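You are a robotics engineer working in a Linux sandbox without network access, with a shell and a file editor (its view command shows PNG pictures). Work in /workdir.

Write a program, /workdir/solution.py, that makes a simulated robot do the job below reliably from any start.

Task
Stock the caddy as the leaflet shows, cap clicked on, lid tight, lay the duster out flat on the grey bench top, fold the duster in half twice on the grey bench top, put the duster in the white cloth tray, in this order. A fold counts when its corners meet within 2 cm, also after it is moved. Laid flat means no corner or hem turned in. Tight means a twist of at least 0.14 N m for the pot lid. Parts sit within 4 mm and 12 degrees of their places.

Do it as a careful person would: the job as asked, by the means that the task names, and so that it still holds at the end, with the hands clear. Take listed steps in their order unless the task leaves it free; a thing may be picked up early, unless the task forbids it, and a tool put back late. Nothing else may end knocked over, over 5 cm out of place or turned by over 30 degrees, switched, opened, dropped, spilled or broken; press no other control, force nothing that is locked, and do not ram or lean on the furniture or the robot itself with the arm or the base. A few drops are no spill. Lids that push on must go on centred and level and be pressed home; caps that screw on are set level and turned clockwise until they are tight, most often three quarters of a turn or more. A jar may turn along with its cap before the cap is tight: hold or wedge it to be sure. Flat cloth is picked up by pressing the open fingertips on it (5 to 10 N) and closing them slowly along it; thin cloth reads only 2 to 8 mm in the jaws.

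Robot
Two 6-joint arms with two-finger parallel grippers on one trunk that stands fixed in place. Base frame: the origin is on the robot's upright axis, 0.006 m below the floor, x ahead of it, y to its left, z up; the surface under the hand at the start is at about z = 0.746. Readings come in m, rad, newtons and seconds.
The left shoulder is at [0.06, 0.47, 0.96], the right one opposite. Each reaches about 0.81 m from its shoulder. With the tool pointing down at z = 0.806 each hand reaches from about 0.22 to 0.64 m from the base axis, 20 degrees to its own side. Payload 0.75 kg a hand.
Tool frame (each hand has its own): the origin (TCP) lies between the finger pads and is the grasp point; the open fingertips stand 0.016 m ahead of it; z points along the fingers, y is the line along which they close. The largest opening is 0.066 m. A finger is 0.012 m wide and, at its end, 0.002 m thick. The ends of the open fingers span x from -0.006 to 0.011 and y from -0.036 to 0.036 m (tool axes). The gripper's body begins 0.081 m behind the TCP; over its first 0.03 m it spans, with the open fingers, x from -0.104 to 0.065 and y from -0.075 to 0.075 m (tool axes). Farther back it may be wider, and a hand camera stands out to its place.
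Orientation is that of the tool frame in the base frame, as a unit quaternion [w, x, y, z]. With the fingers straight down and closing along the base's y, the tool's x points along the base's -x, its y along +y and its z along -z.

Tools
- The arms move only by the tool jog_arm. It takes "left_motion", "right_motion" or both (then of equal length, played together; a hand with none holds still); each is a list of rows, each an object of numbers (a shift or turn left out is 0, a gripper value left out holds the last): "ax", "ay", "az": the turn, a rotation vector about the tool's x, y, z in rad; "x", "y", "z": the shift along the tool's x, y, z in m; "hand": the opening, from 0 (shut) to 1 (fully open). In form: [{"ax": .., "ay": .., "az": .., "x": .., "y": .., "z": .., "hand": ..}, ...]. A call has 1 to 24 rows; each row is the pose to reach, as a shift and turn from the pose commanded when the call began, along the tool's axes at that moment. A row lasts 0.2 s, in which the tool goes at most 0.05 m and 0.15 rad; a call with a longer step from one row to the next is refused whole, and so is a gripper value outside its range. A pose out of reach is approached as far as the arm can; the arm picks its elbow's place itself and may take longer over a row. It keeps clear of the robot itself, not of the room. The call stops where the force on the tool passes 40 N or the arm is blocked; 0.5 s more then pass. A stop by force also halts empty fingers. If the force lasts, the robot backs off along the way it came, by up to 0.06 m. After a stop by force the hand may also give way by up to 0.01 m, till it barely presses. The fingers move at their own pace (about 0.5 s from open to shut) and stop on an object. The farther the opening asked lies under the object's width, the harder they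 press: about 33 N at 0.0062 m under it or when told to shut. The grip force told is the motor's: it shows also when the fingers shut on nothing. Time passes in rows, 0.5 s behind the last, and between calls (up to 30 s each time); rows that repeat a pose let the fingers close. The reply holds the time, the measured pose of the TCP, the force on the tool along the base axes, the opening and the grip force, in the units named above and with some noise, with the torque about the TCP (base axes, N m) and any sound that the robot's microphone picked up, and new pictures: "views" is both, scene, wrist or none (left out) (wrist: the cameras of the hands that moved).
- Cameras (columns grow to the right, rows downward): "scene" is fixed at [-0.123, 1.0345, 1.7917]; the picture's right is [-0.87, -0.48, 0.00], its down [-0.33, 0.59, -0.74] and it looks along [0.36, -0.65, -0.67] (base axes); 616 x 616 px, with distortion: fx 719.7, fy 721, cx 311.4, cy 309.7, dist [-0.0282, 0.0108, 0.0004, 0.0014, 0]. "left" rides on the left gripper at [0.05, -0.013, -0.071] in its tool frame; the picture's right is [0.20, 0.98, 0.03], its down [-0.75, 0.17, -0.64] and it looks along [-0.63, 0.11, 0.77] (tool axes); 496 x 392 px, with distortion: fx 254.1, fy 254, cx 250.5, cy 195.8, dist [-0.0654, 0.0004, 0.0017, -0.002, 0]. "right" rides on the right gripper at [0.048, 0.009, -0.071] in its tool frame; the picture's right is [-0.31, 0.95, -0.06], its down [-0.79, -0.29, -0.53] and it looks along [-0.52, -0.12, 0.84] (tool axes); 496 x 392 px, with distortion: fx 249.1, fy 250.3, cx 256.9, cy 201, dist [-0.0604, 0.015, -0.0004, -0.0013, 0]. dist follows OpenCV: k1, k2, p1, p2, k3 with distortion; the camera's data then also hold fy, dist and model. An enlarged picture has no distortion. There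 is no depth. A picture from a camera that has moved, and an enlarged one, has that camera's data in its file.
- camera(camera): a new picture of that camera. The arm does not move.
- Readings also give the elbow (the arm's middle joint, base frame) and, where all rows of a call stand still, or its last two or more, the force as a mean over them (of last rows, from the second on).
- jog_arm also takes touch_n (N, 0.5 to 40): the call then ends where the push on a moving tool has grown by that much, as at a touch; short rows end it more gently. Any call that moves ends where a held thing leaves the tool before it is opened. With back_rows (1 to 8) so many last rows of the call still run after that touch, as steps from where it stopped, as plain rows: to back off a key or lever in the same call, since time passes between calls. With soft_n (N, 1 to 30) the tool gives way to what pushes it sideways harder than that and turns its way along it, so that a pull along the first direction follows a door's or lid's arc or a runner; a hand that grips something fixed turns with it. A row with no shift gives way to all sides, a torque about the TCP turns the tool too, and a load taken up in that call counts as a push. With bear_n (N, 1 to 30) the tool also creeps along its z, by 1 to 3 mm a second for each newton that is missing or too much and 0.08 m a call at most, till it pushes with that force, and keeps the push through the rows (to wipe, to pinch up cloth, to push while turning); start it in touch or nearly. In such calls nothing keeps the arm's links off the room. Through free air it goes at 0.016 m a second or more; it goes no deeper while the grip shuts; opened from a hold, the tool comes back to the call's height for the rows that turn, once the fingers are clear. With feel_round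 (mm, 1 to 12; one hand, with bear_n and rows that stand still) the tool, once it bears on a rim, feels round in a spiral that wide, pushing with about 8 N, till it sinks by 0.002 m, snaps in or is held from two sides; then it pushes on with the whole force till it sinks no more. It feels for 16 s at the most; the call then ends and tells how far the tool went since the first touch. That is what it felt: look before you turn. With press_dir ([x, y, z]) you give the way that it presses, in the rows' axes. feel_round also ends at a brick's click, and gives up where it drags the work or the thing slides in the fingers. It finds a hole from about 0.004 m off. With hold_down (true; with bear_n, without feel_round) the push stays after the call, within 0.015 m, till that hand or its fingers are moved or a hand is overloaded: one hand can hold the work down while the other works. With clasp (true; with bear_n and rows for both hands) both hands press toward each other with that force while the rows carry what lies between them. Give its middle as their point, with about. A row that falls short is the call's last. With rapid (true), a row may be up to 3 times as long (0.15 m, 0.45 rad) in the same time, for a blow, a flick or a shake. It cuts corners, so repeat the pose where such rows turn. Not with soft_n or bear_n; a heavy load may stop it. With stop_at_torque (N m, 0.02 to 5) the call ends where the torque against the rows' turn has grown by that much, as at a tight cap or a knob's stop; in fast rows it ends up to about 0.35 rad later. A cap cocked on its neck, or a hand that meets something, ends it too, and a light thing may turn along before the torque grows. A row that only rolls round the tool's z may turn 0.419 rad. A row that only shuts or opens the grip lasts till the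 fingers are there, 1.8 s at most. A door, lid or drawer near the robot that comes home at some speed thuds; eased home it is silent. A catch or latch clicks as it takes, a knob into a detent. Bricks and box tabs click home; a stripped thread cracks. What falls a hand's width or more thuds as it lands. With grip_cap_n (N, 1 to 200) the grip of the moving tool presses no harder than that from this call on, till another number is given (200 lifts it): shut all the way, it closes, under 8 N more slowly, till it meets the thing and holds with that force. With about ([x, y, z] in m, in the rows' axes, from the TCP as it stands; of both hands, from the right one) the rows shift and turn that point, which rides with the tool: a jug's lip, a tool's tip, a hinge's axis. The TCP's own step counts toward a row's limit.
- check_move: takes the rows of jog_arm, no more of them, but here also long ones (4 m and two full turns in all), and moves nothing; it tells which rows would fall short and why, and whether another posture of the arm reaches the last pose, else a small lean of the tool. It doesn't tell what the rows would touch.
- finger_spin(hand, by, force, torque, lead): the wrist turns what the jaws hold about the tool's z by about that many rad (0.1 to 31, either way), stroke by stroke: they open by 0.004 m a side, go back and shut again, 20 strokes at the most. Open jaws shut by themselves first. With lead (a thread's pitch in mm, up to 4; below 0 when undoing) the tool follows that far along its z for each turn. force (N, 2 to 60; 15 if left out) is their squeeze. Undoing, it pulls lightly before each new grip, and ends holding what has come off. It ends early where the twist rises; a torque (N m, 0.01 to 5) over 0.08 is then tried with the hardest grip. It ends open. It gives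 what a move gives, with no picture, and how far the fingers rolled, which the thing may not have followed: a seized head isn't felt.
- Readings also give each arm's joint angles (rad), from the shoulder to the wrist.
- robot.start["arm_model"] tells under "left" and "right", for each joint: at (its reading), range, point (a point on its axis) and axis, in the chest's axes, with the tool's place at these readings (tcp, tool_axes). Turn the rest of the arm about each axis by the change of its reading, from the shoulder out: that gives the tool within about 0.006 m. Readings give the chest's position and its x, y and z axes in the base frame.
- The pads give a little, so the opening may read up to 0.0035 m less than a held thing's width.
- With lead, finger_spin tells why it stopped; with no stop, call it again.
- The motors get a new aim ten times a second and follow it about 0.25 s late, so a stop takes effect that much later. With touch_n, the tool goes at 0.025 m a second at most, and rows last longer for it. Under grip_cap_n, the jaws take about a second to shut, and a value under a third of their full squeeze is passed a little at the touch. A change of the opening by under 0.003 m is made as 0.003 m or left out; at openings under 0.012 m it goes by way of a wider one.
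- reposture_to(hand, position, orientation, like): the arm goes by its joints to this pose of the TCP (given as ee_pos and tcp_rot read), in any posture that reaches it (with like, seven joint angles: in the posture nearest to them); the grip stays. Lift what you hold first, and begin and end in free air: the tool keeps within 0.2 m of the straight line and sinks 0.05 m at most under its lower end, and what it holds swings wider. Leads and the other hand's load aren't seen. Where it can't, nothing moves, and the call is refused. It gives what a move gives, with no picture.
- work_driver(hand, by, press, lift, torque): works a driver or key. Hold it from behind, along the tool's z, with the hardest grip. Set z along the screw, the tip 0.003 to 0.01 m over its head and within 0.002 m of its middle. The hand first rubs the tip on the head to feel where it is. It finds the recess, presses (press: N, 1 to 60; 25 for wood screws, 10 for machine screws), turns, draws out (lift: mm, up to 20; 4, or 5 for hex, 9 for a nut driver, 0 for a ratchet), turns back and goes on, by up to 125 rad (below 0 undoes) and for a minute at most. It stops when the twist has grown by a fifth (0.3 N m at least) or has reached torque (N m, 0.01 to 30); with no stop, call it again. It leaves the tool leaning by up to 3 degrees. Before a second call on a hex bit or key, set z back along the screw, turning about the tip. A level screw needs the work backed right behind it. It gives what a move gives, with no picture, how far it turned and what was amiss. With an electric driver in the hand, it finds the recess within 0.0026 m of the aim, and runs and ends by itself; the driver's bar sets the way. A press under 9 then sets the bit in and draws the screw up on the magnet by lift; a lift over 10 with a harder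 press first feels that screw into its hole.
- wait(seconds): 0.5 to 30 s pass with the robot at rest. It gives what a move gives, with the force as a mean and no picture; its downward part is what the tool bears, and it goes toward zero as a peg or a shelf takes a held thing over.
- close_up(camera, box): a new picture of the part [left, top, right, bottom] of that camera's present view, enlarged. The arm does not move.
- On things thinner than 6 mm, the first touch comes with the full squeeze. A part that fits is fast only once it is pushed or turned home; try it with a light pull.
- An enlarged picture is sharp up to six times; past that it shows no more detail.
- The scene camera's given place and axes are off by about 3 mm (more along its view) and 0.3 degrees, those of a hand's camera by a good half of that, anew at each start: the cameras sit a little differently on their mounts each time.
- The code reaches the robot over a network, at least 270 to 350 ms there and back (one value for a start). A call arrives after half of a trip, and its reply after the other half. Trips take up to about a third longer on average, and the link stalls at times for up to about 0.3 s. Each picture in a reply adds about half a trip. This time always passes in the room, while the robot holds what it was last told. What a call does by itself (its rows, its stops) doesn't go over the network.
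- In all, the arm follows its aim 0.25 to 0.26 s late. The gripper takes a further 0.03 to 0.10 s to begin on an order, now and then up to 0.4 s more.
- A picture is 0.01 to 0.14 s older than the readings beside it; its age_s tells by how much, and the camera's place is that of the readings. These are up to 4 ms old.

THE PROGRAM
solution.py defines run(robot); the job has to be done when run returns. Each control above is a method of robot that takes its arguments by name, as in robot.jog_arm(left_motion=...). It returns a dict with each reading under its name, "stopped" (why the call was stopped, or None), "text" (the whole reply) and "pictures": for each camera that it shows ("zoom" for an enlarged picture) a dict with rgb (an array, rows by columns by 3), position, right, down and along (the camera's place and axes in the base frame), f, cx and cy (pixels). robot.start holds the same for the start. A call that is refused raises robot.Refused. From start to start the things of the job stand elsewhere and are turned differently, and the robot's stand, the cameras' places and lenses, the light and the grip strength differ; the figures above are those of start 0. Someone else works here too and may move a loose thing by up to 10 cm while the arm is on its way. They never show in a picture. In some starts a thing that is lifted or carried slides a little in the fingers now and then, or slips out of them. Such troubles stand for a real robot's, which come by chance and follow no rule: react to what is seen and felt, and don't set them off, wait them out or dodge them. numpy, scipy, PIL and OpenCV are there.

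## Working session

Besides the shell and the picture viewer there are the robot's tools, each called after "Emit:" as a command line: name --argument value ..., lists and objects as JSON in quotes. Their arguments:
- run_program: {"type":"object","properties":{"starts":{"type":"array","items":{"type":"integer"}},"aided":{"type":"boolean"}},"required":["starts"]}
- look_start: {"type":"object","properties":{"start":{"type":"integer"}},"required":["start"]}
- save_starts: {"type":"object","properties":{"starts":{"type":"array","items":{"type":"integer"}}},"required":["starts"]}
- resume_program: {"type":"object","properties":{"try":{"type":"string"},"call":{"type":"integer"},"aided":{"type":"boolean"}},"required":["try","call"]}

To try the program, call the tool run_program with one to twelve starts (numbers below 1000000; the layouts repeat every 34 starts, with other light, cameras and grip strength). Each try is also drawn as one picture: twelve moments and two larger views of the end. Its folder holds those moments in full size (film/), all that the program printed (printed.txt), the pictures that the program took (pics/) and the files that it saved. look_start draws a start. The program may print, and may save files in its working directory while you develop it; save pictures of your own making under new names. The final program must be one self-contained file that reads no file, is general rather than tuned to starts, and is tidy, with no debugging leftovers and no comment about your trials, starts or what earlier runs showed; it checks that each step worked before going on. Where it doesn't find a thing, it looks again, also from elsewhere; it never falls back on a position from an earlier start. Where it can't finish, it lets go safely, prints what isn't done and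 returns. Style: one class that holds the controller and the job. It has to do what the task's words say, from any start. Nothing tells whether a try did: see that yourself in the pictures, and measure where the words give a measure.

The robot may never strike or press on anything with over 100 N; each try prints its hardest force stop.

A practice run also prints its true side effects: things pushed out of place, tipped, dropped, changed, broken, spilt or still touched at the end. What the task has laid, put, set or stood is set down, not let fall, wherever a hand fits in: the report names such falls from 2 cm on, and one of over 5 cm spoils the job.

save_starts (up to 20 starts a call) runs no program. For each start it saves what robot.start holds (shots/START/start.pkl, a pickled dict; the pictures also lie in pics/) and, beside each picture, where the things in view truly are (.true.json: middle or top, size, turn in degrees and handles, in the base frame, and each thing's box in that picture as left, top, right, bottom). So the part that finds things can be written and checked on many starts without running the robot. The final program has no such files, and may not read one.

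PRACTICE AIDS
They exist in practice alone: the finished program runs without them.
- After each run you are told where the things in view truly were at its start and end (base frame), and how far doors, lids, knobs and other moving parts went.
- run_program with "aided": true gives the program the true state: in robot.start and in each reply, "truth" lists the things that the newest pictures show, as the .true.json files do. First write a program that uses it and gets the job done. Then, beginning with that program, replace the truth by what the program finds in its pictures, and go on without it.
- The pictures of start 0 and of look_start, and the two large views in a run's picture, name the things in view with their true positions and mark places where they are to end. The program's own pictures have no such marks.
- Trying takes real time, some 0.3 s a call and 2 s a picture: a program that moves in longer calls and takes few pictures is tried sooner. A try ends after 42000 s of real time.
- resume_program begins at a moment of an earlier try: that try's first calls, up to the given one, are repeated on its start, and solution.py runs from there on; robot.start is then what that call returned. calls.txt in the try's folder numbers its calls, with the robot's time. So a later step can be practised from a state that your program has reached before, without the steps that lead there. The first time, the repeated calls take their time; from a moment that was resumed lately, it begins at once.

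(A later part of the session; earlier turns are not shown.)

```bash
cd /workdir && sed -n 420,740p src/70_cloth.py; cat src/90_job.py
```

```text
            (0.09, 0.08, 0.85, 0.18), (0.025, 0.055, 0.6, 0.18)], 0.05 * over)

    def flatten(self, rim):
        """Take the next step toward a flat duster: stroke out a flaw that has not been tried yet, or spread it anew."""
        nearly = ring_area(rim) > (0.8 if self.turned_over else 0.93) * DUSTER_SIZE[:2].prod()
        if nearly and len(self.smoothed) < 4:
            box = rim_box(rim)
            outline = carry(self.frame_of(rim, box[2] - box[1]), even_ring(box_corners(DUSTER_SIZE)[:4]))
            flaw = outline[ring_depth(rim, outline).argmin()]
            if all(length(flaw - tried) > 0.06 for tried in self.smoothed):
                self.smoothed.append(flaw)
                return self.smooth(rim, flaw)
        self.spread(rim, nearly and self.hangs > 1 and not self.turned_over)

    # ------------------------------------------------------------ folding

    @staticmethod
    def lies_square(rim, folds):
        """Whether a rim is that of the duster with so many folds, with no corner or side dented."""
        box, (least, most, dent) = rim_box(rim), FOLDED[folds]
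        sides = length(np.roll(box, -1, 0) - box).reshape(2, 2)
        return ((least < sides) & (sides < most)).all() and length(even_ring(box)[:, None] - rim).min(1).max() < dent

    @staticmethod
    def frame_of(rim, way):
        """The middle of an oblong rim, with x along the sides that are nearest to a way."""
        box = rim_box(rim)
        sides = np.roll(box, -1, 0) - box
        along = max(unit(sides - np.roll(sides, 2, 0)), key=lambda side: side @ way)
        return pose(about_z(bearing(along)), box.mean(0))

    def track(self, line, side, width, doubt, cameras):
        """Where the end of the duster that lies along a frame's y axis has got to; None if its corners are not as they should be."""
        views, found = [], []
        for camera in cameras:
            views.append(self.look(camera, carry(line, box_corners((0.24, width + 0.14, 0))) if camera == "scene" else None))
        for end in (1, -1):
            def pattern(x, y):
                out, far = np.maximum(side * x, end * y), np.maximum(np.abs(x), np.abs(y))
                return -np.clip(out / 0.001, -1, 1) * (np.abs(out) < 0.009) * (far < 0.045)

            grid = level_grid(carry(line, [0, end * width / 2, 0.002]), doubt + 0.05, 0.001)
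            allowed = length(grid - grid.mean((0, 1))) < doubt
            found.append(match_pattern(self.cloth_chart(views, grid), grid, pattern, 0.05,
                                       bearing(line[:, 0]) + np.arange(-3, 4) * 0.07, allowed)[0])
        left, right = (frame[:3, 3] - 0.002 * UP for _, frame in found)
        self.note('cloth track', [round(float(f[0]), 2) for f in found], left[:2] * 1000, right[:2] * 1000, length(left - right), self.own())  #D
        if min(score for score, _ in found) < 0.7 or abs(length(left - right) - width) > 0.016:
            return None
        return pose(about_z(bearing(left - right) - np.pi / 2), (left + right) / 2)

    def fold_lengthwise(self, rim):
        """Hang the duster by a long hem, lay the other half down the other way up, and the held half back over it."""
        grips = self.reach_hem(rim, DUSTER_SIZE[1:2])
        if not grips:
            return
        span, side = self.hang(rim, *grips), grips[2]
        for _ in range(3):
            self.sweep([self.hem_poses(self.hem_line(), span, *stop, 1, -0.15) for stop in [(0.1, 0.25), (-0.02, 0.27)]], 0.025)
            self.sweep([self.hem_poses(self.hem_line(), span, *stop, 1, -0.12) for stop in [(0.025, 0.225), (0.12, 0.16), (0.22, 0.09)]], 0.016)
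            self.check_hold(HANDS)
            guess = self.hem_line() @ pose(np.eye(3), -0.055 * side * EX)
            line = self.track(guess, side, DUSTER_SIZE[1], 0.06, ("scene", *HANDS))
            if line is not None:
                break
        else:
            line = guess
        for stops in ([(0.16, 0.11, 1), (0.1, 0.1, 0.7), (0.06, 0.08, 0.4, 0.1)], [(0.025, 0.055, 0.4, 0.18)]):
            self.sweep([self.hem_poses(line, span, *stop) for stop in stops], 0.016)
            found = self.track(line, side, DUSTER_SIZE[1], 0.04, ("scene", *HANDS))
            line = line if found is None else found
        self.lay_hem(line @ pose(np.eye(3), 0.01 * side * EX), span, [])
        self.place["duster"], self.folds = line @ pose(about_z(-side * np.pi / 2), -side * DUSTER_SIZE[0] / 4 * EX), 1

    @staticmethod
    def side_holds(corners, angle, out=0.0, height=0.0):
        """The poses of fingertips that hold a strip from the side, near its corners, as its end turns over by an angle."""
        holds, half = {}, DUSTER_SIZE[1] / 2
        rise = 0.002 + height + 0.004 * angle + 0.125 * np.sin(angle) + 0.033 * np.sin(angle) ** 4
        for hand, corner in corners.items():
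            inward, upward = SENSE[hand] * EY, SENSE[hand] * UP
            along = unit(inward - 0.25 * EX)
            rotation = (about_y(min(angle, 0.9 * np.pi)) @ turn(0.77 * np.cos(angle) * np.cross(UP, inward))
                        @ np.column_stack([np.cross(upward, along), upward, along]))
            holds[hand] = corner @ pose(rotation, (half - (half - 0.023) * np.cos(angle)) * EX
                                        + (SIDE_DEPTH[hand] - out) * inward + rise * UP)
        return holds

    def arch_stance(self, corner):
        """How the right hand stands over a strip's end, beside its left corner and leaning away from it; or None."""
        for _, (tips,) in self.stances("right", carry(corner, [0.028, -0.027, 0]), corner[:3, 0]):
            if carry(inverse(corner) @ tips, hand_points(0.02) - TIPS)[:, 1].max() < -0.013:
                return tips
        return None

    def folding_place(self):
        """Where on the site the once folded duster leaves both hands most room to turn its end over."""
        size, options = np.array([DUSTER_SIZE[1], DUSTER_SIZE[0] / 2, 0]), []
        for x, y, yaw in itertools.product(np.arange(0.42, 0.52, 0.015), np.arange(-4, 5) * 0.025, np.arange(-2, 3) * 0.15):
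            frame = pose(about_z(yaw), [x, y, self.level])
            corners = {hand: frame @ pose(np.eye(3), size * [-0.5, -0.5 * SENSE[hand], 0]) for hand in HANDS}
            postures = [(hand, self.posture(hand, tips @ pose(np.eye(3), -TIPS))) for angle in np.linspace(0, np.pi, 7)
                        for hand, tips in self.side_holds(corners, angle, *np.cos(angle) ** 8 * np.array([0.035, 0.005])).items()]
            rim = carry(frame, even_ring(box_corners(size)[:4], 0.034))
            room = min(self.bench_margin(rim).min(), *(distance_to(name, place, rim).min() for name, place in self.place.items()
                                                       if name != "duster"))
            spare = min(joint_room(q) for _, q in postures)
            if room > 0.006 and spare > -0.05:
                gap = min(self.clearance(hand, q, 0.03, ("duster", "bench")) for hand, q in postures)
                options.append((20 * min(gap, 0.03) + 5 * min(room, 0.025) + 2 * min(spare, 0.1)
                                - length(frame[:3, 3] - self.site[:3, 3]) - 0.2 * abs(yaw), gap, frame, corners["left"]))
        for _, gap, frame, corner in sorted(options, key=lambda option: -option[0]):
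            if gap > 0.004 and self.arch_stance(corner) is not None:
                self.note('folding place', gap, frame[:2, 3], bearing(frame[:, 0]))  #D
                return frame
        raise RuntimeError("there is no room for the second fold")

    def swivel(self, rim, frame, goal):
        """Slide and turn the folded duster with both hands, so that a frame on it comes as far toward a goal as they allow."""
        for part, apart in itertools.product((1.0, 0.6, 0.3), (0.11, 0.09)):
            end = pose(between(frame, goal, part)[:3, :3], goal[:3, 3])
            moves, way = [between(frame, end, half) @ inverse(frame) for half in (0.5, 1.0)], np.sign(frame[1, 0] + goal[1, 0]) * EX
            pair = self.pair_up({hand: self.stances(hand, carry(frame, -apart * SENSE[hand] * way), ANY_WAY, moves) for hand in HANDS})
            if pair:
                self.note('SWIVEL', part, apart)  #D
                self.take_aim(pair[1], rim)
                self.place["duster"] = end
                return self.rub(pair[1], frame, end, 0.03, 3.0)
        raise RuntimeError("the duster is out of reach")

    def take_sides(self, corners):
        """Take a strip's end from both sides: the open side through an arch that the other hand pushes up."""
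        def opened(hand, out, ahead, height=0.0):
            tips = self.side_holds({hand: corners[hand]}, 0.0, out, height)[hand]
            return {hand: shifted(tips, ahead * corners[hand][:3, 0] + widths[0] / 2 * upper[hand])}

        holds, widths = self.side_holds(corners, 0.0), np.r_[np.linspace(0.027, 0, 6), 0]
        upper = {hand: SENSE[hand] * tips[:3, 1] for hand, tips in holds.items()}
        stance = self.arch_stance(corners["left"])
        if stance is None:
            raise RuntimeError("the duster's corners are out of reach")
        along, left = corners["left"][:3, :2].T
        arch = {"right": pose(turn(-0.04 * left) @ stance[:3, :3], stance[:3, 3] + 0.002 * UP)}
        self.hover_over(self.raised(arch, 0.05), OPENING, True)
        self.touch_down(self.raised(arch, 0.002), OPENING)
        self.stroke(arch, np.r_[OPENING, OPENING, np.linspace(OPENING, 0.037, 5), 0.037], 3.0)
        ahead = (self.tips("right") - holds["left"])[:3, 3] @ along
        self.sweep([opened("left", 0.038, ahead, 0.008)], 0.015, {"left": widths[0]}, False)
        self.sweep([opened("left", 0.03, ahead), opened("left", 0.012, ahead)], 0.006)
        self.peek('left', ahead)  #D
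        self.stroke(arch, np.linspace(0.037, OPENING, 4), 1.0)
        self.sweep([self.raised(arch, height, {"right": left}, -far) for height, far in ((0.03, 0.025), (0.06, 0.12))], touching=False)
        self.peek('left')  #D
        self.sweep([opened("left", 0.006, 0.035), opened("left", 0.0, 0.0)], 0.007)
        self.peek('left')  #D
        self.stroke({"left": holds["left"]}, widths, 0.0, upper)
        self.peek('left')  #D
        self.check_hold(["left"])
        self.hover_over(opened("right", 0.04, 0.05, 0.02), widths[0], True)
        for deeper in (0.0, 0.006, 0.012):
            self.sweep([opened("right", 0.03, 0.025, 0.005), opened("right", 0.02, 0.05), opened("right", -deeper, 0.0)],
                       0.008, {"right": widths[0]})
            self.stroke(self.side_holds({"right": corners["right"]}, 0.0, -deeper), widths, 0.0, upper)
            self.peek('right', deeper)  #D
            if self.holds_cloth("right"):
                break
        self.check_hold(HANDS)

    def fold_across(self, rim):
        """Turn the once folded duster to lie end on, its open side to the left, and then its near end over onto the far one."""
        frame, goal = self.frame_of(rim, self.place["duster"][:3, 0]), self.folding_place()
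        if np.abs(six_of(inverse(goal) @ frame) / [1, 1, 0.12, 0.02, 0.02, 1]).max() > 1:
            return self.swivel(rim, frame, goal)
        self.mark('turned')  #D
        box = rim_box(rim)
        corners = {hand: pose(frame[:3, :3], box[(box @ frame[:3, :3] @ [1, SENSE[hand], 0]).argmin()]) for hand in HANDS}
        holds, angles = self.side_holds(corners, 0.0), np.linspace(0, np.pi, 13)
        corners = {hand: tips @ inverse(holds[hand]) @ corners[hand] for hand, tips in self.take_aim(holds, rim).items()}
        self.take_sides(corners)
        self.sweep([self.side_holds(corners, angle) for angle in angles[1:7]], 0.014)
        if not all(map(self.holds_cloth, HANDS)):
            self.sweep([self.side_holds(corners, angle, 0.0, 0.004) for angle in angles[5::-1]], 0.014)
            return self.sweep([self.side_holds(corners, 0.0, 0.05, 0.04)], 0.012, dict.fromkeys(HANDS, 0.02))
        end = frame @ pose(np.eye(3), np.abs(carry(inverse(frame), box)[:, 0]).mean() * EX)
        found = self.track(end, 1, DUSTER_SIZE[0] / 2, 0.04, ("scene", *HANDS))
        move = (shifted(end, -0.01 * end[:3, 0]) if found is None else found) @ pose(np.eye(3), [-0.002, 0.001, 0]) @ inverse(end)
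        corners = {hand: move @ corner for hand, corner in corners.items()}
        self.place["duster"], self.folds = move @ frame @ pose(about_z(np.pi), DUSTER_SIZE[1] / 4 * EX), 2
        self.sweep([self.side_holds(corners, angle, 0.0, 0.014 * np.cos(angle) ** 4) for angle in angles[7:]], 0.014)
        for hand, height in (("right", 0.014), ("left", 0.004)):
            self.peek(hand)  #D
            stops = [self.side_holds({hand: corners[hand]}, np.pi, out, height + 0.8 * out) for out in (0.0, 0.03, 0.07)]
            self.sweep(stops[:1], 0.008)
            self.stroke(stops[0], np.array([0.0, 0.014, 0.02, 0.02]), 0.0, {hand: -SENSE[hand] * stops[0][hand][:3, 1]})
            self.sweep(stops[1:], 0.012, touching=False)

    def fold_duster(self):
        """Lay the duster out flat and fold it twice; each look at it tells what is to be done next."""
        for _ in range(30):
            rim = self.see_duster()
            self.mark('seen')  #D
            if self.folds == 2 and self.lies_square(rim, 2):
                return
            if self.folds and self.lies_square(rim, 1):
                self.fold_across(rim)
            elif self.lies_square(rim, 0):
                self.fold_lengthwise(rim)
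            else:
                self.flatten(rim)
        raise RuntimeError("the duster is not folded")

    # ------------------------------------------------------------ putting away

    def find_tray(self):
        """Take the tray's place and turn from above."""
        if "tray" not in self.place:
            self.locate("tray")
        guess = self.place["tray"]
        hand, outline = self.nearer_hand(guess[:3, 3]), outline_of("tray")
        views = [self.look("scene", self.extent("tray", margin=0.1))]
        if self.hover(hand, guess[:3, 3], 0.42):
            views.append(self.look(hand))
        centres = level_grid(guess[:3, 3], 0.11, 0.008).reshape(-1, 3)
        guesses = [frame @ pose(about_z(yaw), 0) for view in views for yaw in (0, np.pi / 2)
                   for _, frame in likely_poses(view, outline, centres, np.arange(0, np.pi, 0.08), 0.006)[:1]]
        score, frame = max((polish(views, outline, guess, [0, 0, 0.05, 0.008, 0.008, 0], 0 * UP) for guess in guesses),
                           key=lambda entry: entry[0])
        self.note('tray', score, self.miss('tray', frame), np.degrees(bearing(frame[:, 0])))  #D
        for view in views: self.draw(view, outline, frame, 'tray')  #D
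        self.place["tray"] = frame

    def shove(self, rim, hand, goal):
        """Slide and turn the folded duster with one hand, as far toward a pose as the arm allows."""
        frame = self.frame_of(rim, self.place["duster"][:3, 0])
        step = six_of(inverse(frame) @ goal)
        for part in (1.0, 0.6, 0.3, 0.0):
            goal = frame @ nudge(step * [0, 0, part, 1, 1, 0])
            moves = [between(frame, goal, part) @ inverse(frame) for part in (0.5, 1.0)]
            for _, path in self.stances(hand, frame[:3, 3], ANY_WAY, moves):
                stances = {hand: path[0]}
                self.take_aim(stances, rim)
                self.place["duster"] = goal
                return self.rub(stances, frame, goal, 0.06, 3.0)
        raise RuntimeError("the duster is out of reach")

    def towpath(self, nose, via):
        """The poses of the folded duster's nose as it is towed by way of a place into the middle of the tray."""
        middle = self.place["tray"][:3, 3]
        way = unit(middle - via)
        for _ in range(3):
            stops = np.array([nose[:3, 3], carry(nose, 0.04 * EX), via, middle + 0.07 * way])
            gone = np.r_[0, np.cumsum(length(np.diff(stops, axis=0)))]
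            spots = np.transpose([np.interp(np.linspace(0, gone[-1], 40), gone, column) for column in stops.T])
            poses = [nose]
            for spot in spots[1:]:
                way = unit(spot - carry(poses[-1], -0.09 * EX))
                poses.append(pose(about_z(bearing(way)), spot))
        return poses

    def tow_duster(self, rim, hand):
        """Take the folded duster by its last crease and draw it over the rim into the tray."""
        tray, frame = self.place["tray"], self.frame_of(rim, self.place["duster"][:3, 0])
        nose = frame @ pose(np.eye(3), (DUSTER_SIZE[1] / 4 - 0.036) * EX)
        vias = tray[:3, 3] + np.vstack([far * heading(np.arange(48) * np.pi / 24) for far in (0.06, 0.1, 0.15, 0.2)])
        paths = [self.towpath(nose, via) for via in vias
                 if length(flat(via - SHOULDER[hand])) < 0.72 and unit(tray[:3, 3] - via) @ unit(via - nose[:3, 3]) > -0.2]
        heights = 0.008 + 0.04 * ramp(np.arange(40), -1, 4) * ramp(np.arange(40), 39, 34)
        for path in sorted(paths, key=lambda path: abs(path[-1][:3, 0] @ tray[:3, 1]) + 30 * length(path[20][:3, 3] - path[19][:3, 3])):
            moves = [shifted(stop, height * UP) @ inverse(nose) for stop, height in zip(path, heights)]
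            options = self.stances(hand, nose[:3, 3], nose[:3, 0], [shifted(move, 0.005 * UP) for move in moves[3::4]])
            if options:
                break
        else:
            raise RuntimeError("the tray is out of reach")
        self.note('tow', path[-1][:3, 0] @ tray[:3, 1], [p[:2, 3] for p in path[::13]], 'lean', np.arccos(-options[0][1][0][2, 2]))  #D
        tips = shifted(self.take_aim({hand: options[0][1][0]}, rim)[hand], 0.005 * UP)
        self.pinch({hand: pose(turn(0.1 * nose[:3, 1]) @ tips[:3, :3], tips[:3, 3])}, 0.056, 3.0, {hand: 0.5 * nose[:3, 0]})
        self.snap('gripped', frame[:3, 3], (0.3, 0.2, 0.04))  #D
        self.place["duster"] = pose(path[-1][:3, :3], tray[:3, 3])
        self.sweep([{hand: move @ tips} for move in moves], 0.016)
        self.play({hand: [self.aim[hand]] * 3}, {hand: 0.04})
        self.sweep([self.raised({hand: self.tips(hand)}, 0.08)], touching=False)

    def see_in_tray(self, hand):
        """The duster's rim as a hand's camera sees it from above, if its middle is in the tray."""
        middle = self.place["tray"][:3, 3] + TRAY_FLOOR * UP
        if not self.hover(hand, middle, 0.36):
            raise RuntimeError("the tray is out of reach")
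        view, grid = self.look(hand), level_grid(middle + 0.008 * UP, 0.24, 0.0015)
        self.place["tray"] = polish([view], outline_of("tray"), self.place["tray"], [0, 0, 0.03, 0.004, 0.004, 0], 0 * UP)[1]
        rim = rim_of(np.maximum(self.cloth_chart([view], grid), 0), grid - 0.008 * UP)
        if rim is not None: self.cloth_note([view], rim)  #D
        return rim if rim is not None and length(rim.mean(0) - middle) < 0.08 else None

    def put_away(self):
        """Turn the folded duster's last crease toward the tray, tow it in and slide it clear of the walls."""
        self.find_tray()
        hand, tray = self.nearer_hand(self.place["tray"][:3, 3]), self.place["tray"]
        start = carry(self.site, [-0.01, -0.06 * SENSE[hand], 0])
        entry = min(carry(tray, [0.12 * EX, -0.12 * EX]), key=lambda end: length(end - start))
        start = pose(about_z(bearing(entry - start)), start)
        for _ in range(8):
            rim = self.see_in_tray(hand) if length(self.place["duster"][:3, 3] - tray[:3, 3]) < 0.1 else None
            if rim is not None:
                tray = self.place["tray"]
                self.note('in tray', outside_box(*carry(inverse(tray), rim).T[:2], TRAY_SIZE).max())  #D
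                if outside_box(*carry(inverse(tray), rim).T[:2], TRAY_SIZE).max() < -0.006:
                    return
                self.shove(rim, hand, tray @ pose(about_z(np.pi * (tray[:3, 0] @ self.place["duster"][:3, 0] < 0)), 0))
                continue
            rim = self.see_duster()
            miss = six_of(inverse(start) @ self.frame_of(rim, self.place["duster"][:3, 0]))
            if abs(miss[2]) < 0.3 and length(miss[3:]) < 0.04:
                self.tow_duster(rim, hand)
            else:
                self.shove(rim, hand, start)
        raise RuntimeError("the duster is not in the tray")

    # ------------------------------------------------------------ the job

    def recover(self):
        """After a mishap: note what the hands have lost, and raise them."""
        self.call("wait", seconds=1.0)
        laden = {hand: self.tips(hand) for hand in HANDS if self.site is not None and self.holds_cloth(hand)}
        if any(tips[2, 3] > self.level + 0.05 for tips in laden.values()):
            self.trail(laden)
        for hand in HANDS:
            if self.held[hand] and not self.holds(hand, self.held[hand][0]):
                self.lost[self.held[hand][0]] = flat(self.load_pose(hand)[:3, 3]) + self.level * UP
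                self.held[hand] = None
            if not self.held[hand]:
                self.set_jaws(hand, self.width(hand) + 0.012)
            tool = self.tool(hand)
            tips = carry(tool, TIPS)
            if tips[2] < self.level + 0.15:
                self.slide(hand, self.within_reach(hand, tool[:3, :3], flat(tips) + (self.level + 0.17) * UP))
        if "caddy" in self.lost:
            self.refind_caddy()
            del self.lost["caddy"]

    def achieve(self, step, *arguments, tries=8):
        """Do a step, again if something goes wrong."""
        for self.mishaps in range(tries):
            try:
                if self.mishaps:
                    self.recover()
                return step(*arguments)
            except (RuntimeError, self.robot.Refused) as error:
                self.note('FAILED', step.__name__, arguments, error)  #D
                trouble = error
        raise RuntimeError(trouble)

    def prepare(self):
        """Find the things and calibrate the arms."""
        self.find_caddy()
        self.find_bench()
        self.survey(STANDING, self.bench[:3, 3], 1)
        for hand in (OTHER[self.stocker], self.stocker):
            self.travel(OTHER[hand], self.resting_posture(OTHER[hand], away_from=self.caddy_corners() + 0.2 * UP))
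            if not self.calibrate(hand):
                raise RuntimeError(f"the {hand} hand's camera doesn't see the caddy")
        if self.refind_caddy() > 0.004:
            raise RuntimeError("the caddy was moved")
        missing = [name for name in STANDING if name not in self.place]
        if missing:
            self.survey(missing, self.place["caddy"][:3, 3] / 2 + self.bench[:3, 3] / 2 - 0.1 * EX, 8)

    def locate(self, name):
        """Find a thing whose place is not known."""
        near = self.lost.get(name, self.bench[:3, 3])
        if name in BARS:
            if name not in self.lost and "rest" not in self.place:
                self.locate("rest")
            near = self.lost.pop(name, None)
            self.find_bars([bar for bar in BARS if bar not in self.seated],
                           self.place["rest"][:3, 3] if near is None else near)
        else:
            self.survey([name], near)
        if name not in self.place:
            raise RuntimeError(f"the {name} was not found")

    def stock(self, name):
        hand, helper = self.stocker, OTHER[self.stocker]
        for _ in range(8):
            if name in self.seated:
                return self.check_seat(name)
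            if self.held[hand]:
                self.fit_in(hand)
            elif self.held[helper]:
                (self.hand_over if name in BARS else self.put_aside)(helper)
            elif name in self.place:
                (self.fetch_bar if name in BARS else self.fetch)(name)
            else:
                self.locate(name)
        raise RuntimeError(f"the {name} is not in its place")
```

```bash
cd /workdir && cat src/30_control.py src/35_plan.py dev/harness.py; cat tmp/k3.py
```

```text
class Job:
    """The controller of both arms and the job that they do."""

    def __init__(self, robot):
        self.robot = robot
        self.now = dict(robot.start)
        pictures = robot.start["pictures"]
        self.wide = dict(pictures)
        self.grey = {kind: np.full(3, 155.0) for kind in itertools.product(pictures, (False, True))}
        self.scene_frame = camera_pose(pictures["scene"])
        self.q = {hand: self.read_joints(hand) for hand in HANDS}
        self.aim = {hand: self.q[hand] - GRAVITY_LAG for hand in HANDS}
        self.going = {hand: np.zeros(6) for hand in HANDS}
        self.sag = {hand: GRAVITY_LAG for hand in HANDS}
        self.stand = {hand: np.eye(4) for hand in HANDS}
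        self.zero = {hand: np.zeros(6) for hand in HANDS}
        self.mount = {hand: inverse(self.tool(hand)) @ camera_pose(pictures[hand]) for hand in HANDS}
        self.told_mount = dict(self.mount)
        self.level = BENCH_HEIGHT
        self.bench = None
        self.place = {}
        self.seated = []
        self.held = {hand: None for hand in HANDS}
        self.lost = {}
        self.mishaps = 0
        self.clicked = False
        self.lid_turn = 0.0
        self.stocker = "left"
        self.site = None
        self.hem = None
        self.folds = 0
        self.hangs = 0
        self.pulls = 0
        self.turned_over = False
        self.smoothed = []
        self.random = np.random.default_rng(0)

    # ------------------------------------------------------------ readings

    def call(self, control, **arguments):
        reply = getattr(self.robot, control)(**arguments)
        self.now.update(reply)
        self.clicked |= any("heard" in line and ("snap" in line or "click" in line) for line in reply["text"].splitlines())
        for hand in HANDS:
            if hand + "_ee_pos" in reply:
                self.q[hand] = self.read_joints(hand)
        return reply

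    def read_joints(self, hand):
        """The joint readings, sharpened by the tool's position, which is told more finely."""
        q = np.array(self.now[hand + "_joint angles"])[JOINTS]
        rates = joint_rates(hand, q)[3:]
        miss = np.array(self.now[hand + "_ee_pos"]) - forward(hand, q)[:3, 3]
        return q + rates.T @ np.linalg.solve(rates @ rates.T + 0.1 * np.eye(3), miss)

    @staticmethod
    def sharpen(hand, q, tool):
        """The joint readings near q that give this reading of the tool's pose."""
        weights = np.repeat([0.3, 1.0], 3)
        here = inverse(forward(hand, q))
        rates = np.array([six_of(here @ forward(hand, q + 1e-5 * step)) for step in np.eye(6)]) * weights / 1e-5
        return q + np.linalg.solve(rates @ rates.T + 1e-4 * np.eye(6), rates @ (six_of(here @ tool) * weights))

    def tool(self, hand, q=None):
        """Where the tool truly is, now or at these joint readings."""
        return self.stand[hand] @ forward(hand, (self.q[hand] if q is None else q) + self.zero[hand])

    def posture(self, hand, tool):
        """The joint readings at which the tool truly has this pose."""
        return backward(hand, inverse(self.stand[hand]) @ tool) - self.zero[hand]

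    def width(self, hand):
        return self.now[hand + "_grip_width"]

    def force(self, hand):
        return np.array(self.now[hand + "_wrist_force"])

    # ------------------------------------------------------------ motion

    def lead(self, hand, path):
        """Aims that run ahead of a joint path by what gravity and friction will hold each joint back."""
        anchor, aims = self.q[hand], []
        for q in path:
            moved = ((q - anchor) * self.going[hand] > 0) | (np.abs(q - anchor) > 0.35 * FRICTION_LAG)
            self.going[hand] = np.where(moved, np.sign(q - anchor), self.going[hand])
            anchor = np.where(moved, q, anchor)
            aims.append(q - self.sag[hand] + self.going[hand] * FRICTION_LAG)
        return np.array(aims)

    def strain(self, hand, q, force):
        """How far the aims must lie beyond a posture for the fingers to push straight down."""
        return -force * joint_rates(hand, q + self.zero[hand], PADS)[5] / STIFFNESS

    def play(self, aims, widths=None, **options):
        """Send joint aims for one or both arms as rows; gives the last reply."""
        aims = {hand: np.clip(path, JOINT_LOW - JOINT_SPARE, JOINT_HIGH + JOINT_SPARE) for hand, path in aims.items()}
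        count = max(len(path) for path in aims.values())
        frames = {hand: [forward(hand, q) for q in [self.aim[hand], *path] + [path[-1]] * (count - len(path))]
                  for hand, path in aims.items()}
        rows = {hand: [] for hand in aims}
        for i in range(count):
            steps = [six_of(inverse(path[i]) @ path[i + 1]) for path in frames.values()]
            pieces = int(max(max(length(step[:3]) / 0.148, length(step[3:]) / 0.049) for step in steps)) + 1
            for hand, path in frames.items():
                opening = (widths or {}).get(hand)
                opening = opening if opening is None else np.broadcast_to(opening, count)[i]
                rows[hand] += [(between(path[i], path[i + 1], (k + 1) / pieces), opening) for k in range(pieces)]
        origin = {hand: path[0] for hand, path in frames.items()}
        total = len(next(iter(rows.values())))
        for chunk in np.array_split(np.arange(total), -(-total // 24)):
            motions = {}
            for hand in aims:
                motions[hand + "_motion"] = [self.row(inverse(origin[hand]) @ rows[hand][i][0], rows[hand][i][1])
                                             for i in chunk]
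                origin[hand] = rows[hand][chunk[-1]][0]
            reply = self.call("jog_arm", **motions, **options)
            reply["whole"] = not reply["stopped"] and "out of reach" not in reply["text"]
            if not reply["whole"]:
                break
        for hand, path in aims.items():
            self.aim[hand] = np.array(path[-1])
            if not reply["whole"]:
                self.aim[hand], self.sag[hand], self.going[hand] = self.q[hand], GRAVITY_LAG, np.zeros(6)
        return reply

    @staticmethod
    def row(step, opening=None):
        row = dict(zip(("ax", "ay", "az", "x", "y", "z"), map(float, six_of(step))))
        if opening is not None:
            row["hand"] = float(np.clip(opening / OPENING, 0, 1))
        return row

    def follow(self, paths, widths=None, touching=False):
        """Move one or both arms along joint paths; in free air, learn how far they sag."""
        if any(q[1] > JOINT_HIGH[1] + 0.1 or q[2] < JOINT_LOW[2] - 0.2 for path in paths.values() for q in path):
            raise RuntimeError("a way leads out of reach")
        reply = self.play({hand: self.lead(hand, path) for hand, path in paths.items()}, widths)
        if reply["stopped"]:
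            raise RuntimeError(reply["stopped"])
        if reply["whole"] and not touching:
            for hand in paths:
                sag = self.q[hand] - self.aim[hand] + self.going[hand] * FRICTION_LAG
                self.sag[hand] = sag - 0.5 * np.clip(sag - self.sag[hand], -0.005, 0.005)
                if (np.abs(sag - GRAVITY_LAG) > 0.025 + 2 * GRAVITY_LAG).any():
                    self.note('RESYNC', hand, sag * 1000)  #D
                    self.aim[hand], self.sag[hand] = self.aim[hand] + sag - GRAVITY_LAG, GRAVITY_LAG

    @staticmethod
    def eased(rows):
        """The parts of a way that its rows reach, with a soft start and end."""
        steps = np.r_[0.5, np.ones(max(0, int(np.ceil(rows - 1.25)))), 0.55, 0.2]
        return np.cumsum(steps) / steps.sum()

    def joint_path(self, hand, start, end, step=0.045):
        frames = [forward(hand, q) for q in np.linspace(start, end, 7)]
        moves = np.array([six_of(inverse(a) @ b) for a, b in zip(frames, frames[1:])])
        rows = max(6 * length(moves[:, :3]).max() / 0.14, 6 * length(moves[:, 3:]).max() / step,
                   np.abs(end - start).max() / 0.25)
        return [start + part * (end - start) for part in self.eased(rows)]

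    def straight_path(self, hand, start, end, step=0.02):
        move = six_of(inverse(start) @ end)
        rows = max(length(move[:3]) / 0.12, length(move[3:]) / step)
        return [self.posture(hand, between(start, end, part)) for part in self.eased(rows)]

    def slide(self, hand, goal, step=0.02, width=None, touching=False):
        self.follow({hand: self.straight_path(hand, self.tool(hand), goal, step)}, {hand: width}, touching)

    def approach(self, hand, goal, gaps, way=-UP):
        """Near a pose by stages, so that the arm learns its lag without turning back."""
        for gap in gaps:
            self.slide(hand, shifted(goal, -gap * way), 0.012)
            miss = goal[:3, 3] - gap * way - self.tool(hand)[:3, 3]
            if length(miss) > 0.018 or (miss @ way > 0.005 and -self.force(hand) @ way > 8):
                raise RuntimeError("something is in the hand's way")

    def set_jaws(self, hand, width):
        return self.play({hand: [self.aim[hand]]}, {hand: width})

    def stir(self, hand, radius):
        """Swing the fingertips once round by the wrist alone."""
        tool = forward(hand, self.aim[hand])
        wrist = carry(tool, -HAND_LENGTH * UP)
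        swings = radius / (HAND_LENGTH + 0.03) * heading(np.arange(10) * 0.7 + 900 * radius)
        self.play({hand: [backward(hand, hinge(turn(way), wrist) @ tool) for way in swings] + [self.aim[hand]]})

    def push(self, hand, force):
        """Push straight down for a moment."""
        aim, strain = self.aim[hand], self.strain(hand, self.q[hand], force)
        parts = np.r_[np.linspace(0, 1, int(force / 3) + 2)[1:], 1, 1, 0.5, 0]
        self.play({hand: aim + np.outer(parts, strain)})


    # ------------------------------------------------------------ keeping clear

    def clearance(self, hand, q, width=OPENING, skip=(), load=None):
        """How near an arm and its load come to the robot's platform, the bench and the things on it."""
        tool = self.tool(hand, q)
        points = carry(tool, hand_points(width))
        told = np.vstack([points, carry(forward(hand, q), hand_points(width))])
        platform = np.maximum(told[:, 0] - PLATFORM_EDGE, told[:, 2] - PLATFORM_TOP).min()
        load = load or self.held[hand]
        if load:
            points = np.vstack([points, carry(tool @ load[1], body_points(load[0]))])
            skip = (*skip, load[0])
        forearm = self.arm_spine(hand, q)[8:14]
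        girth = np.r_[np.zeros(len(points)), np.full(len(forearm), 0.04)]
        points = np.vstack([points, forearm[:, :3]])
        gaps = [distance_to(name, frame, points) for name, frame in self.place.items() if name not in skip]
        if "bench" not in skip:
            gaps.append(points[:, 2] - self.level)
        return min((np.min(gaps, 0) - girth).min(), platform)

    def arm_gap(self, postures):
        left, right = (self.arm_spine(hand, postures[hand]) for hand in HANDS)
        return (length(left[:, None, :3] - right[:, :3]) - left[:, 3:] - right[:, 3]).min()

    def route(self, hand, goal):
        """A joint path to a posture: straight if that is clear, else by way of raised ones."""
        start = self.q[hand]
        wanted = min(0.04, 0.8 * self.clearance(hand, start), 0.8 * self.clearance(hand, goal))

        def raised(q, height, drawn):
            tool = self.tool(hand, q)
            back = unit(flat(SHOULDER[hand] - tool[:3, 3])) * drawn
            lifted = shifted(tool, max(0.0, self.level + height - tool[2, 3]) * UP + back)
            return np.clip(self.posture(hand, lifted), JOINT_LOW, JOINT_HIGH)

        detours = [[]] + [[raised(start, height, 0.0), raised((start + goal) / 2, height, drawn),
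                           raised(goal, height, 0.0)] for drawn in (0.0, 0.12) for height in (0.2, 0.28, 0.36)]
        options = []
        for detour in detours:
            stops = [start, *detour, goal]
            path = [q for a, b in zip(stops, stops[1:]) if np.abs(a - b).max() > 0.003
                    for q in self.joint_path(hand, a, b)] or [goal]
            options.append((min(self.clearance(hand, q) for q in path), path))
            if options[-1][0] >= wanted:
                break
        return max(options, key=lambda option: option[0])[1]

    def make_room(self, hand, postures, watch=None):
        """Take the other arm away if it is near these postures or hides the points to watch."""
        other = OTHER[hand]
        near = min(self.arm_gap({hand: q, other: self.q[other]}) for q in postures) < 0.04
        if near or (watch is not None and self.hidden(other, self.q[other], watch) > 0):
            spines = np.vstack([self.arm_spine(hand, q)[:, :3] for q in postures])
            self.follow({other: self.route(other, self.resting_posture(other, watch, spines))})

    def travel(self, hand, goal, width=None):
        path = self.route(hand, goal)
        self.make_room(hand, path)
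        self.follow({hand: path}, {hand: width})

    def park(self, points):
        """Take both arms out of the scene camera's way to some points."""
        self.go({hand: self.resting_posture(hand, points) for hand in HANDS})

    def go(self, goals):
        """Take both arms to some postures at once, and open the empty hands."""
        paths = {hand: self.route(hand, q) for hand, q in goals.items() if np.abs(q - self.q[hand]).max() > 0.05}
        if paths:
            self.follow(paths, {hand: OPENING for hand in paths if not self.held[hand]})

    def within_reach(self, hand, rotation, tips, level_jaws=False):
        """The pose with the fingertips at a place, leaned outward as far as the arm needs it."""
        tool = pose(rotation, tips - rotation @ TIPS)
        axis = np.cross(unit(flat(tips - SHOULDER[hand])), UP)
        if level_jaws:
            axis = rotation[:, 1] * np.sign(rotation[:, 1] @ axis)

        def strained(lean):
            q = self.posture(hand, hinge(turn(axis * lean), tips) @ tool)
            return q[1] > JOINT_HIGH[1] - 0.02 or q[2] < 0.68 or q[4] > 1.85

        lean = 0.0
        if strained(lean):
            for step in 0.6 * 0.5 ** np.arange(9):
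                lean += step * strained(lean + step)
        return hinge(turn(axis * lean), tips) @ tool
import pickle, time, os, traceback
np.set_printoptions(suppress=True, linewidth=220, precision=2)
TRUE = dict(caddy='care caddy', can='spray can', pot='grease pot', oil='oil bottle', brush='wire brush', rod='brass rod', stone='polishing stone', cap='can cap', lid='pot lid', duster='duster', tray='white cloth tray', rest='tool rest', bench='grey bench top', leaflet='leaflet')
V = {}
class Dev(Job):
    def __init__(self, robot, state=None):
        self.log = []; self.n = 0; self.truth = {t['name']: t for t in robot.start.get('truth', [])}; self.t0 = time.time()
        if state is None: Job.__init__(self, robot)
        else:
            self.__dict__.update(pickle.load(open(state, 'rb'))); self.robot = robot; self.now.update(robot.start); self.__dict__.setdefault('going', {h: np.zeros(6) for h in HANDS}); self.__dict__.setdefault('lost', {}); self.__dict__.setdefault('folds', 0); self.clicked = False; self.__dict__.setdefault('pulls', 0); self.__dict__.setdefault('turned_over', False); self.__dict__.setdefault('hangs', 0); self.__dict__.setdefault('smoothed', []); self.__dict__.setdefault('random', np.random.default_rng(0)); self.stocker = 'left'; self.__dict__.setdefault('mishaps', 0); self.__dict__.setdefault('lid_turn', 0); self.__dict__.setdefault('caddy_home', self.place['caddy']); self.grey = {(c, z): self.grey.get((c, z), self.grey.get(c)).copy() for c in self.wide for z in (False, True)}
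    def call(self, control, **k):
        t = time.time(); aim = {h: self.aim[h].copy() for h in HANDS}
        r = Job.call(self, control, **k); self.n += 1
        self.truth.update({t['name']: t for t in r.get('truth', [])})
        e = dict(n=self.n, control=control, args=k, reply={a: b for a, b in r.items() if a != 'pictures'}, real=time.time() - t, aim=aim, tool={h: self.tool(h) for h in HANDS}, q=dict(self.q))
        if 'camera' in k: e['frame'] = self.camera_frame(k['camera']); e['grey'] = self.grey[k['camera'], control == 'close_up'].copy()
        self.log.append(e)
        extra = [l for l in r['text'].split('\n') if not l.startswith(('time', 'left_', 'right_', 'chest', 'left joints', 'right joints', 'stops so far', 'stopped in')) and 'stops so far' not in l and 'of its own' not in l and l.strip() not in ('', 'taken')]
        if extra or r['stopped']: self.note('   >>', control, r['stopped'], '|', ' / '.join(extra))
        return r
    def note(self, *a):
        with open('notes.txt', 'a') as f: print(f"[{self.n} {self.now.get('time')}]", *[round(float(x), 4) if isinstance(x, (float, np.floating)) else x for x in a], file=f)
    def mark(self, name):
        d = {k: v for k, v in self.__dict__.items() if k not in ('robot', 'log', 't0')}; d['now'] = {k: v for k, v in self.now.items() if k != 'pictures'}
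        pickle.dump(d, open(f'state_{self.n}_{name}.pkl', 'wb')); self.note('MARK', name, 'real', round(time.time() - self.t0), 'cpu', round(time.process_time()))
        if name == 'seen' and not self.folds and time.time() - self.t0 > V.get('limit', 1e9): raise KeyError('time')
    def true(self, name):
        t = self.truth.get(TRUE[name]) or self.truth.get('cloth tray' if name == 'tray' else '')
        return t
    def adopt_truth(self, names=('can','pot','oil','cap','lid','tray','rest','leaflet')):
        c = self.true('caddy'); self.off = self.place['caddy'][:3, 3] - (np.array(c['centre']) - [0, 0, .015])
        for n in names:
            t = self.truth.get('cloth tray') if n == 'tray' else self.true(n)
            if t is None: continue
            p = np.array(t['centre']) + self.off; p[2] = self.level; R = about_z(np.radians(t.get('yaw', 0)))
            if n == 'leaflet': p = p - R @ [0, .085, 0]
            self.place[n] = pose(R, p)
    def to_true(self):
        c = self.caddy0; return pose(about_z(np.radians(c[0]['yaw'])), np.array(c[0]['centre']) - [0, 0, .015]) @ inverse(c[1])
    def miss(self, name, frame):
        if not hasattr(self, 'caddy0'): self.caddy0 = (self.true('caddy'), self.place['caddy'])
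        t = self.truth.get('cloth tray') if name == 'tray' else self.true(name)
        if not t or not self.caddy0[0]: return ''
        c = np.array(t['centre']); mine = carry(self.to_true(), self.extent(name, frame).mean(0))
        return 'vs truth', ((mine - c) * 1000).round(1).tolist(), t.get('yaw'), t.get('tilt')
    def draw(self, view, outline, frame, tag):
        im = (view['image'] * 150).clip(0, 255).astype(np.uint8)[..., ::-1].copy()
        for o, f in zip(*((outline, frame) if isinstance(outline, list) else ([outline], [frame]))):
            for e in o(carry(inverse(f), view['eye'])):
                for p in project(view, carry(f, e[0])): cv2.circle(im, tuple(int(v) for v in np.clip(p, -9, 9999) + .5), 1, (255, 0, 255), -1)
        cv2.imwrite(f'fit_{self.n:03d}_{len(os.listdir(".")):03d}_{tag}.jpg', im)
    def cloth_note(self, views, rim, tag='cloth'):
        d = self.true('duster'); c = np.r_[(rim.min(0) + rim.max(0))[:2] / 2, self.level]; H = .26; cell = .0013
        g = level_grid(c, H, cell)[::-1, ::-1].transpose(1, 0, 2); ims = [sample(v['image'], project(v, g)) for v in views]; im = (np.where((g[..., 1:2] > c[1]), ims[0], ims[-1]) * 150).clip(0, 255).astype(np.uint8)[..., ::-1].copy()
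        P = lambda p: (int((H - p[1] + c[1]) / cell + .5), int((H - p[0] + c[0]) / cell + .5))
        for p in rim[::4]: im[min(P(p)[1], len(im) - 1), min(P(p)[0], len(im) - 1)] = (255, 0, 255)
        for t, b, a, s in rim_corners(rim): cv2.putText(im, f'{s:.1f}', P(t - .012 * (a + b)), 0, .35, (255, 255, 255))
        box = rim_box(rim); own = []
        if d:
            own = carry(inverse(self.to_true()), np.array(d['own_corners']))
            for i, p in enumerate(own): cv2.circle(im, P(p), 2, (255, 0, 0), -1); cv2.putText(im, str(i), P(p), 0, .4, (255, 0, 0))
            own = ((own - self.level * UP) * 1000).round().astype(int).tolist()
        cv2.putText(im, f'{os.getcwd()[-11:]} {self.n} {d and d.get("lies_open")}', (3, 14), 0, .45, (255, 255, 255))
        cv2.imwrite(f'fit_{self.n:03d}_{tag}.jpg', im)
        self.note(tag, 'area', round(ring_area(rim) / .0972, 3), 'sides', (length(np.roll(box, -1, 0) - box) * 1000).round(), 'dent', round(1000 * length(even_ring(box)[:, None] - rim).min(1).max()), '|', d and (d.get('lies_open'), round(1000 * (d['top_z'] - self.caddy0[0]['centre'][2] + .015))), own, own and d['lies_open'] < .6 and ('GAP', [int(length(np.array(own[a]) - own[b])) for a, b in ((0, 3), (1, 2), (0, 1), (2, 3), (0, 2), (1, 3))]) or '')
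    def own(self):
        d = self.true('duster')
        return d and ((carry(inverse(self.to_true()), np.array(d['own_corners'])) - self.level * UP) * 1000).round().astype(int).tolist()
    def snap(self, tag, p, s=(.11, .11, .04)):
        if V.get('snap', 1): self.look('scene', p + box_corners(s)); self.note('   SNAP', tag, self.own(), [self.width(h) for h in HANDS], [int((self.tips(h)[2, 3] - self.level) * 1e3) for h in HANDS])
    def peek(self, h, *a):
        p, q = (carry(self.tool(k), hand_points(round(self.width(k), 3))) for k in HANDS)
        if V.get('snap', 1): self.look(h)
        self.note('   SNAP' if V.get('snap', 1) else '   peek', h, self.own(), self.width(h), round(length(p[:, None] - q).min() * 1000), self.force(h), *a)
    def done(self): pickle.dump(self.log, open('log.pkl', 'wb'))
def find_state(robot):
    import glob
    if not robot.start.get('time'): return None
    best = []
    for f in glob.glob('/workdir/runs/*/state_*.pkl'):
        if not any(k in f for k in globals().get('MARKS', ('stocked',))): continue
        now = pickle.load(open(f, 'rb'))['now']
        best.append((abs(now['time'] - robot.start['time']) * .002 + sum(length(np.array(now[h + '_ee_pos']) - robot.start[h + '_ee_pos']) for h in HANDS), -os.path.getmtime(f), f))
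    open('notes.txt', 'a').write(f'STATE {min(best)}\n')
    return min(best)[2]
def run(robot):
    job = Dev(robot, globals().get('STATE') or find_state(robot))
    try: experiment(job)
    except Exception: job.note(traceback.format_exc()); print(traceback.format_exc()[-600:])
    finally: job.done()
def next_variant():
    L = open('/workdir/tmp/queue.txt').read().strip().split('\n'); open('/workdir/tmp/queue.txt', 'w').write('\n'.join(L[1:] + L[:1]))
    open('notes.txt', 'a').write('VARIANT ' + L[0] + '\n'); return eval('dict(' + L[0] + ')')
def at_call(j, run, n):
    j.n = n
    for h in HANDS: j.q[h] = j.read_joints(h)
    j.aim = [e for e in pickle.load(open(f'/workdir/runs/{run}/log.pkl', 'rb')) if e['n'] == n + 1][0]['aim']
"""dry run of the cloth moves with an ideal arm"""
from dev.util import *
import lib
class Dry(Dev):
    def play(s,aims,widths=None,**k):
        n=max(map(len,aims.values()))
        for i in range(n):
            for h,p in aims.items():
                q=p[min(i,len(p)-1)]+s.sag[h]-s.going[h]*FRICTION_LAG;s.w['jump']=max(s.w['jump'],np.abs(q-s.q[h]).max());s.q[h]=q;s.aim[h]=p[min(i,len(p)-1)]
                s.w['room']=min(s.w['room'],joint_room(q));s.w['clear']=min(s.w['clear'],s.clearance(h,q,.03,('duster','bench')))
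                s.w['low']=min(s.w['low'],carry(s.tool(h),hand_points(.01)[hand_points(.01)[:,2]<0])[:,2].min()-s.level)
            s.w['gap']=min(s.w['gap'],s.hand_gap({h:s.tips(h) for h in HANDS}))
        return dict(stopped=None,whole=True)
    def take_aim(s,st,rim): s.hover_over(s.raised(st,.03,{h:t[:3,2] for h,t in st.items()},-.1),OPENING);return st
    def width(s,h): return .003
    def span(s): return min(Dev.span(s),s.full)
    def track(s,line,*a): return line
    def snap(s,*a):0
    def peek(s,*a):0
    def note(s,*a):0
    def mark(s,*a):0
    def over(s):
        c=s.site[:3,3];s.go({h:s.outlook(h,c-.1*SENSE[h]*EY,.4,SENSE[h]*np.pi/2-bearing(c-.1*SENSE[h]*EY-SHOULDER[h])) for h in HANDS})
def trial(r,name,f):
    j=state(r,'site');del j.note;j.__class__=Dry;j.__dict__.update(hangs=1,pulls=0,smoothed=[],turned_over=False,random=np.random.default_rng(0));j.w=dict(jump=0,room=9,clear=9,low=9,gap=9)
    try: j.over();f(j);j.over();e=''
    except Exception as x: e=repr(x)[:50]
    w=j.w
    if e or w['jump']>.4 or w['room']<-.08 or w['clear']<.005 or w['gap']<.015 or w['low']<0 or len(sys.argv)<3: print(r,name,{k:round(float(v),3) for k,v in w.items()},e)
def lay(j,k,turned,over,fold=False):
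    c=carry(j.site@pose(about_z(np.pi/2*turned),.02*turned*EX),box_corners(DUSTER_SIZE)[:4]);rim=even_ring(c);C=rim_corners(rim)
    H=[(a,b) for a,b in zip(C,C[1:]+C[:1])];h=max(H,key=lambda h:unit(np.cross(UP,h[1][0]-h[0][0]))@heading(k*np.pi/2));j.hems=lambda *a:[h];j.full=length(h[0][0]-h[1][0])-.052
    j.fold_lengthwise(rim) if fold else j.spread(rim,over)
    if j.pulls: raise KeyError('pull')
if __name__=='__main__':
  for r in sys.argv[1:]:
    for k in range(4):
        for turned in (0,1):
            for over in (0,1): trial(r,f'hem {"near right far left".split()[k]} turned{turned} over{over}',lambda j:lay(j,k,turned,over))
            if (k+turned)%2==0: trial(r,f'fold {k}',lambda j:lay(j,k,turned,0,True))
    for a in range(8):
        trial(r,f'smooth {a}',lambda j:j.smooth(even_ring(carry(j.site,box_corners(DUSTER_SIZE)[:4])),carry(j.site,np.round(heading(a*np.pi/4))*DUSTER_SIZE/2)))
```

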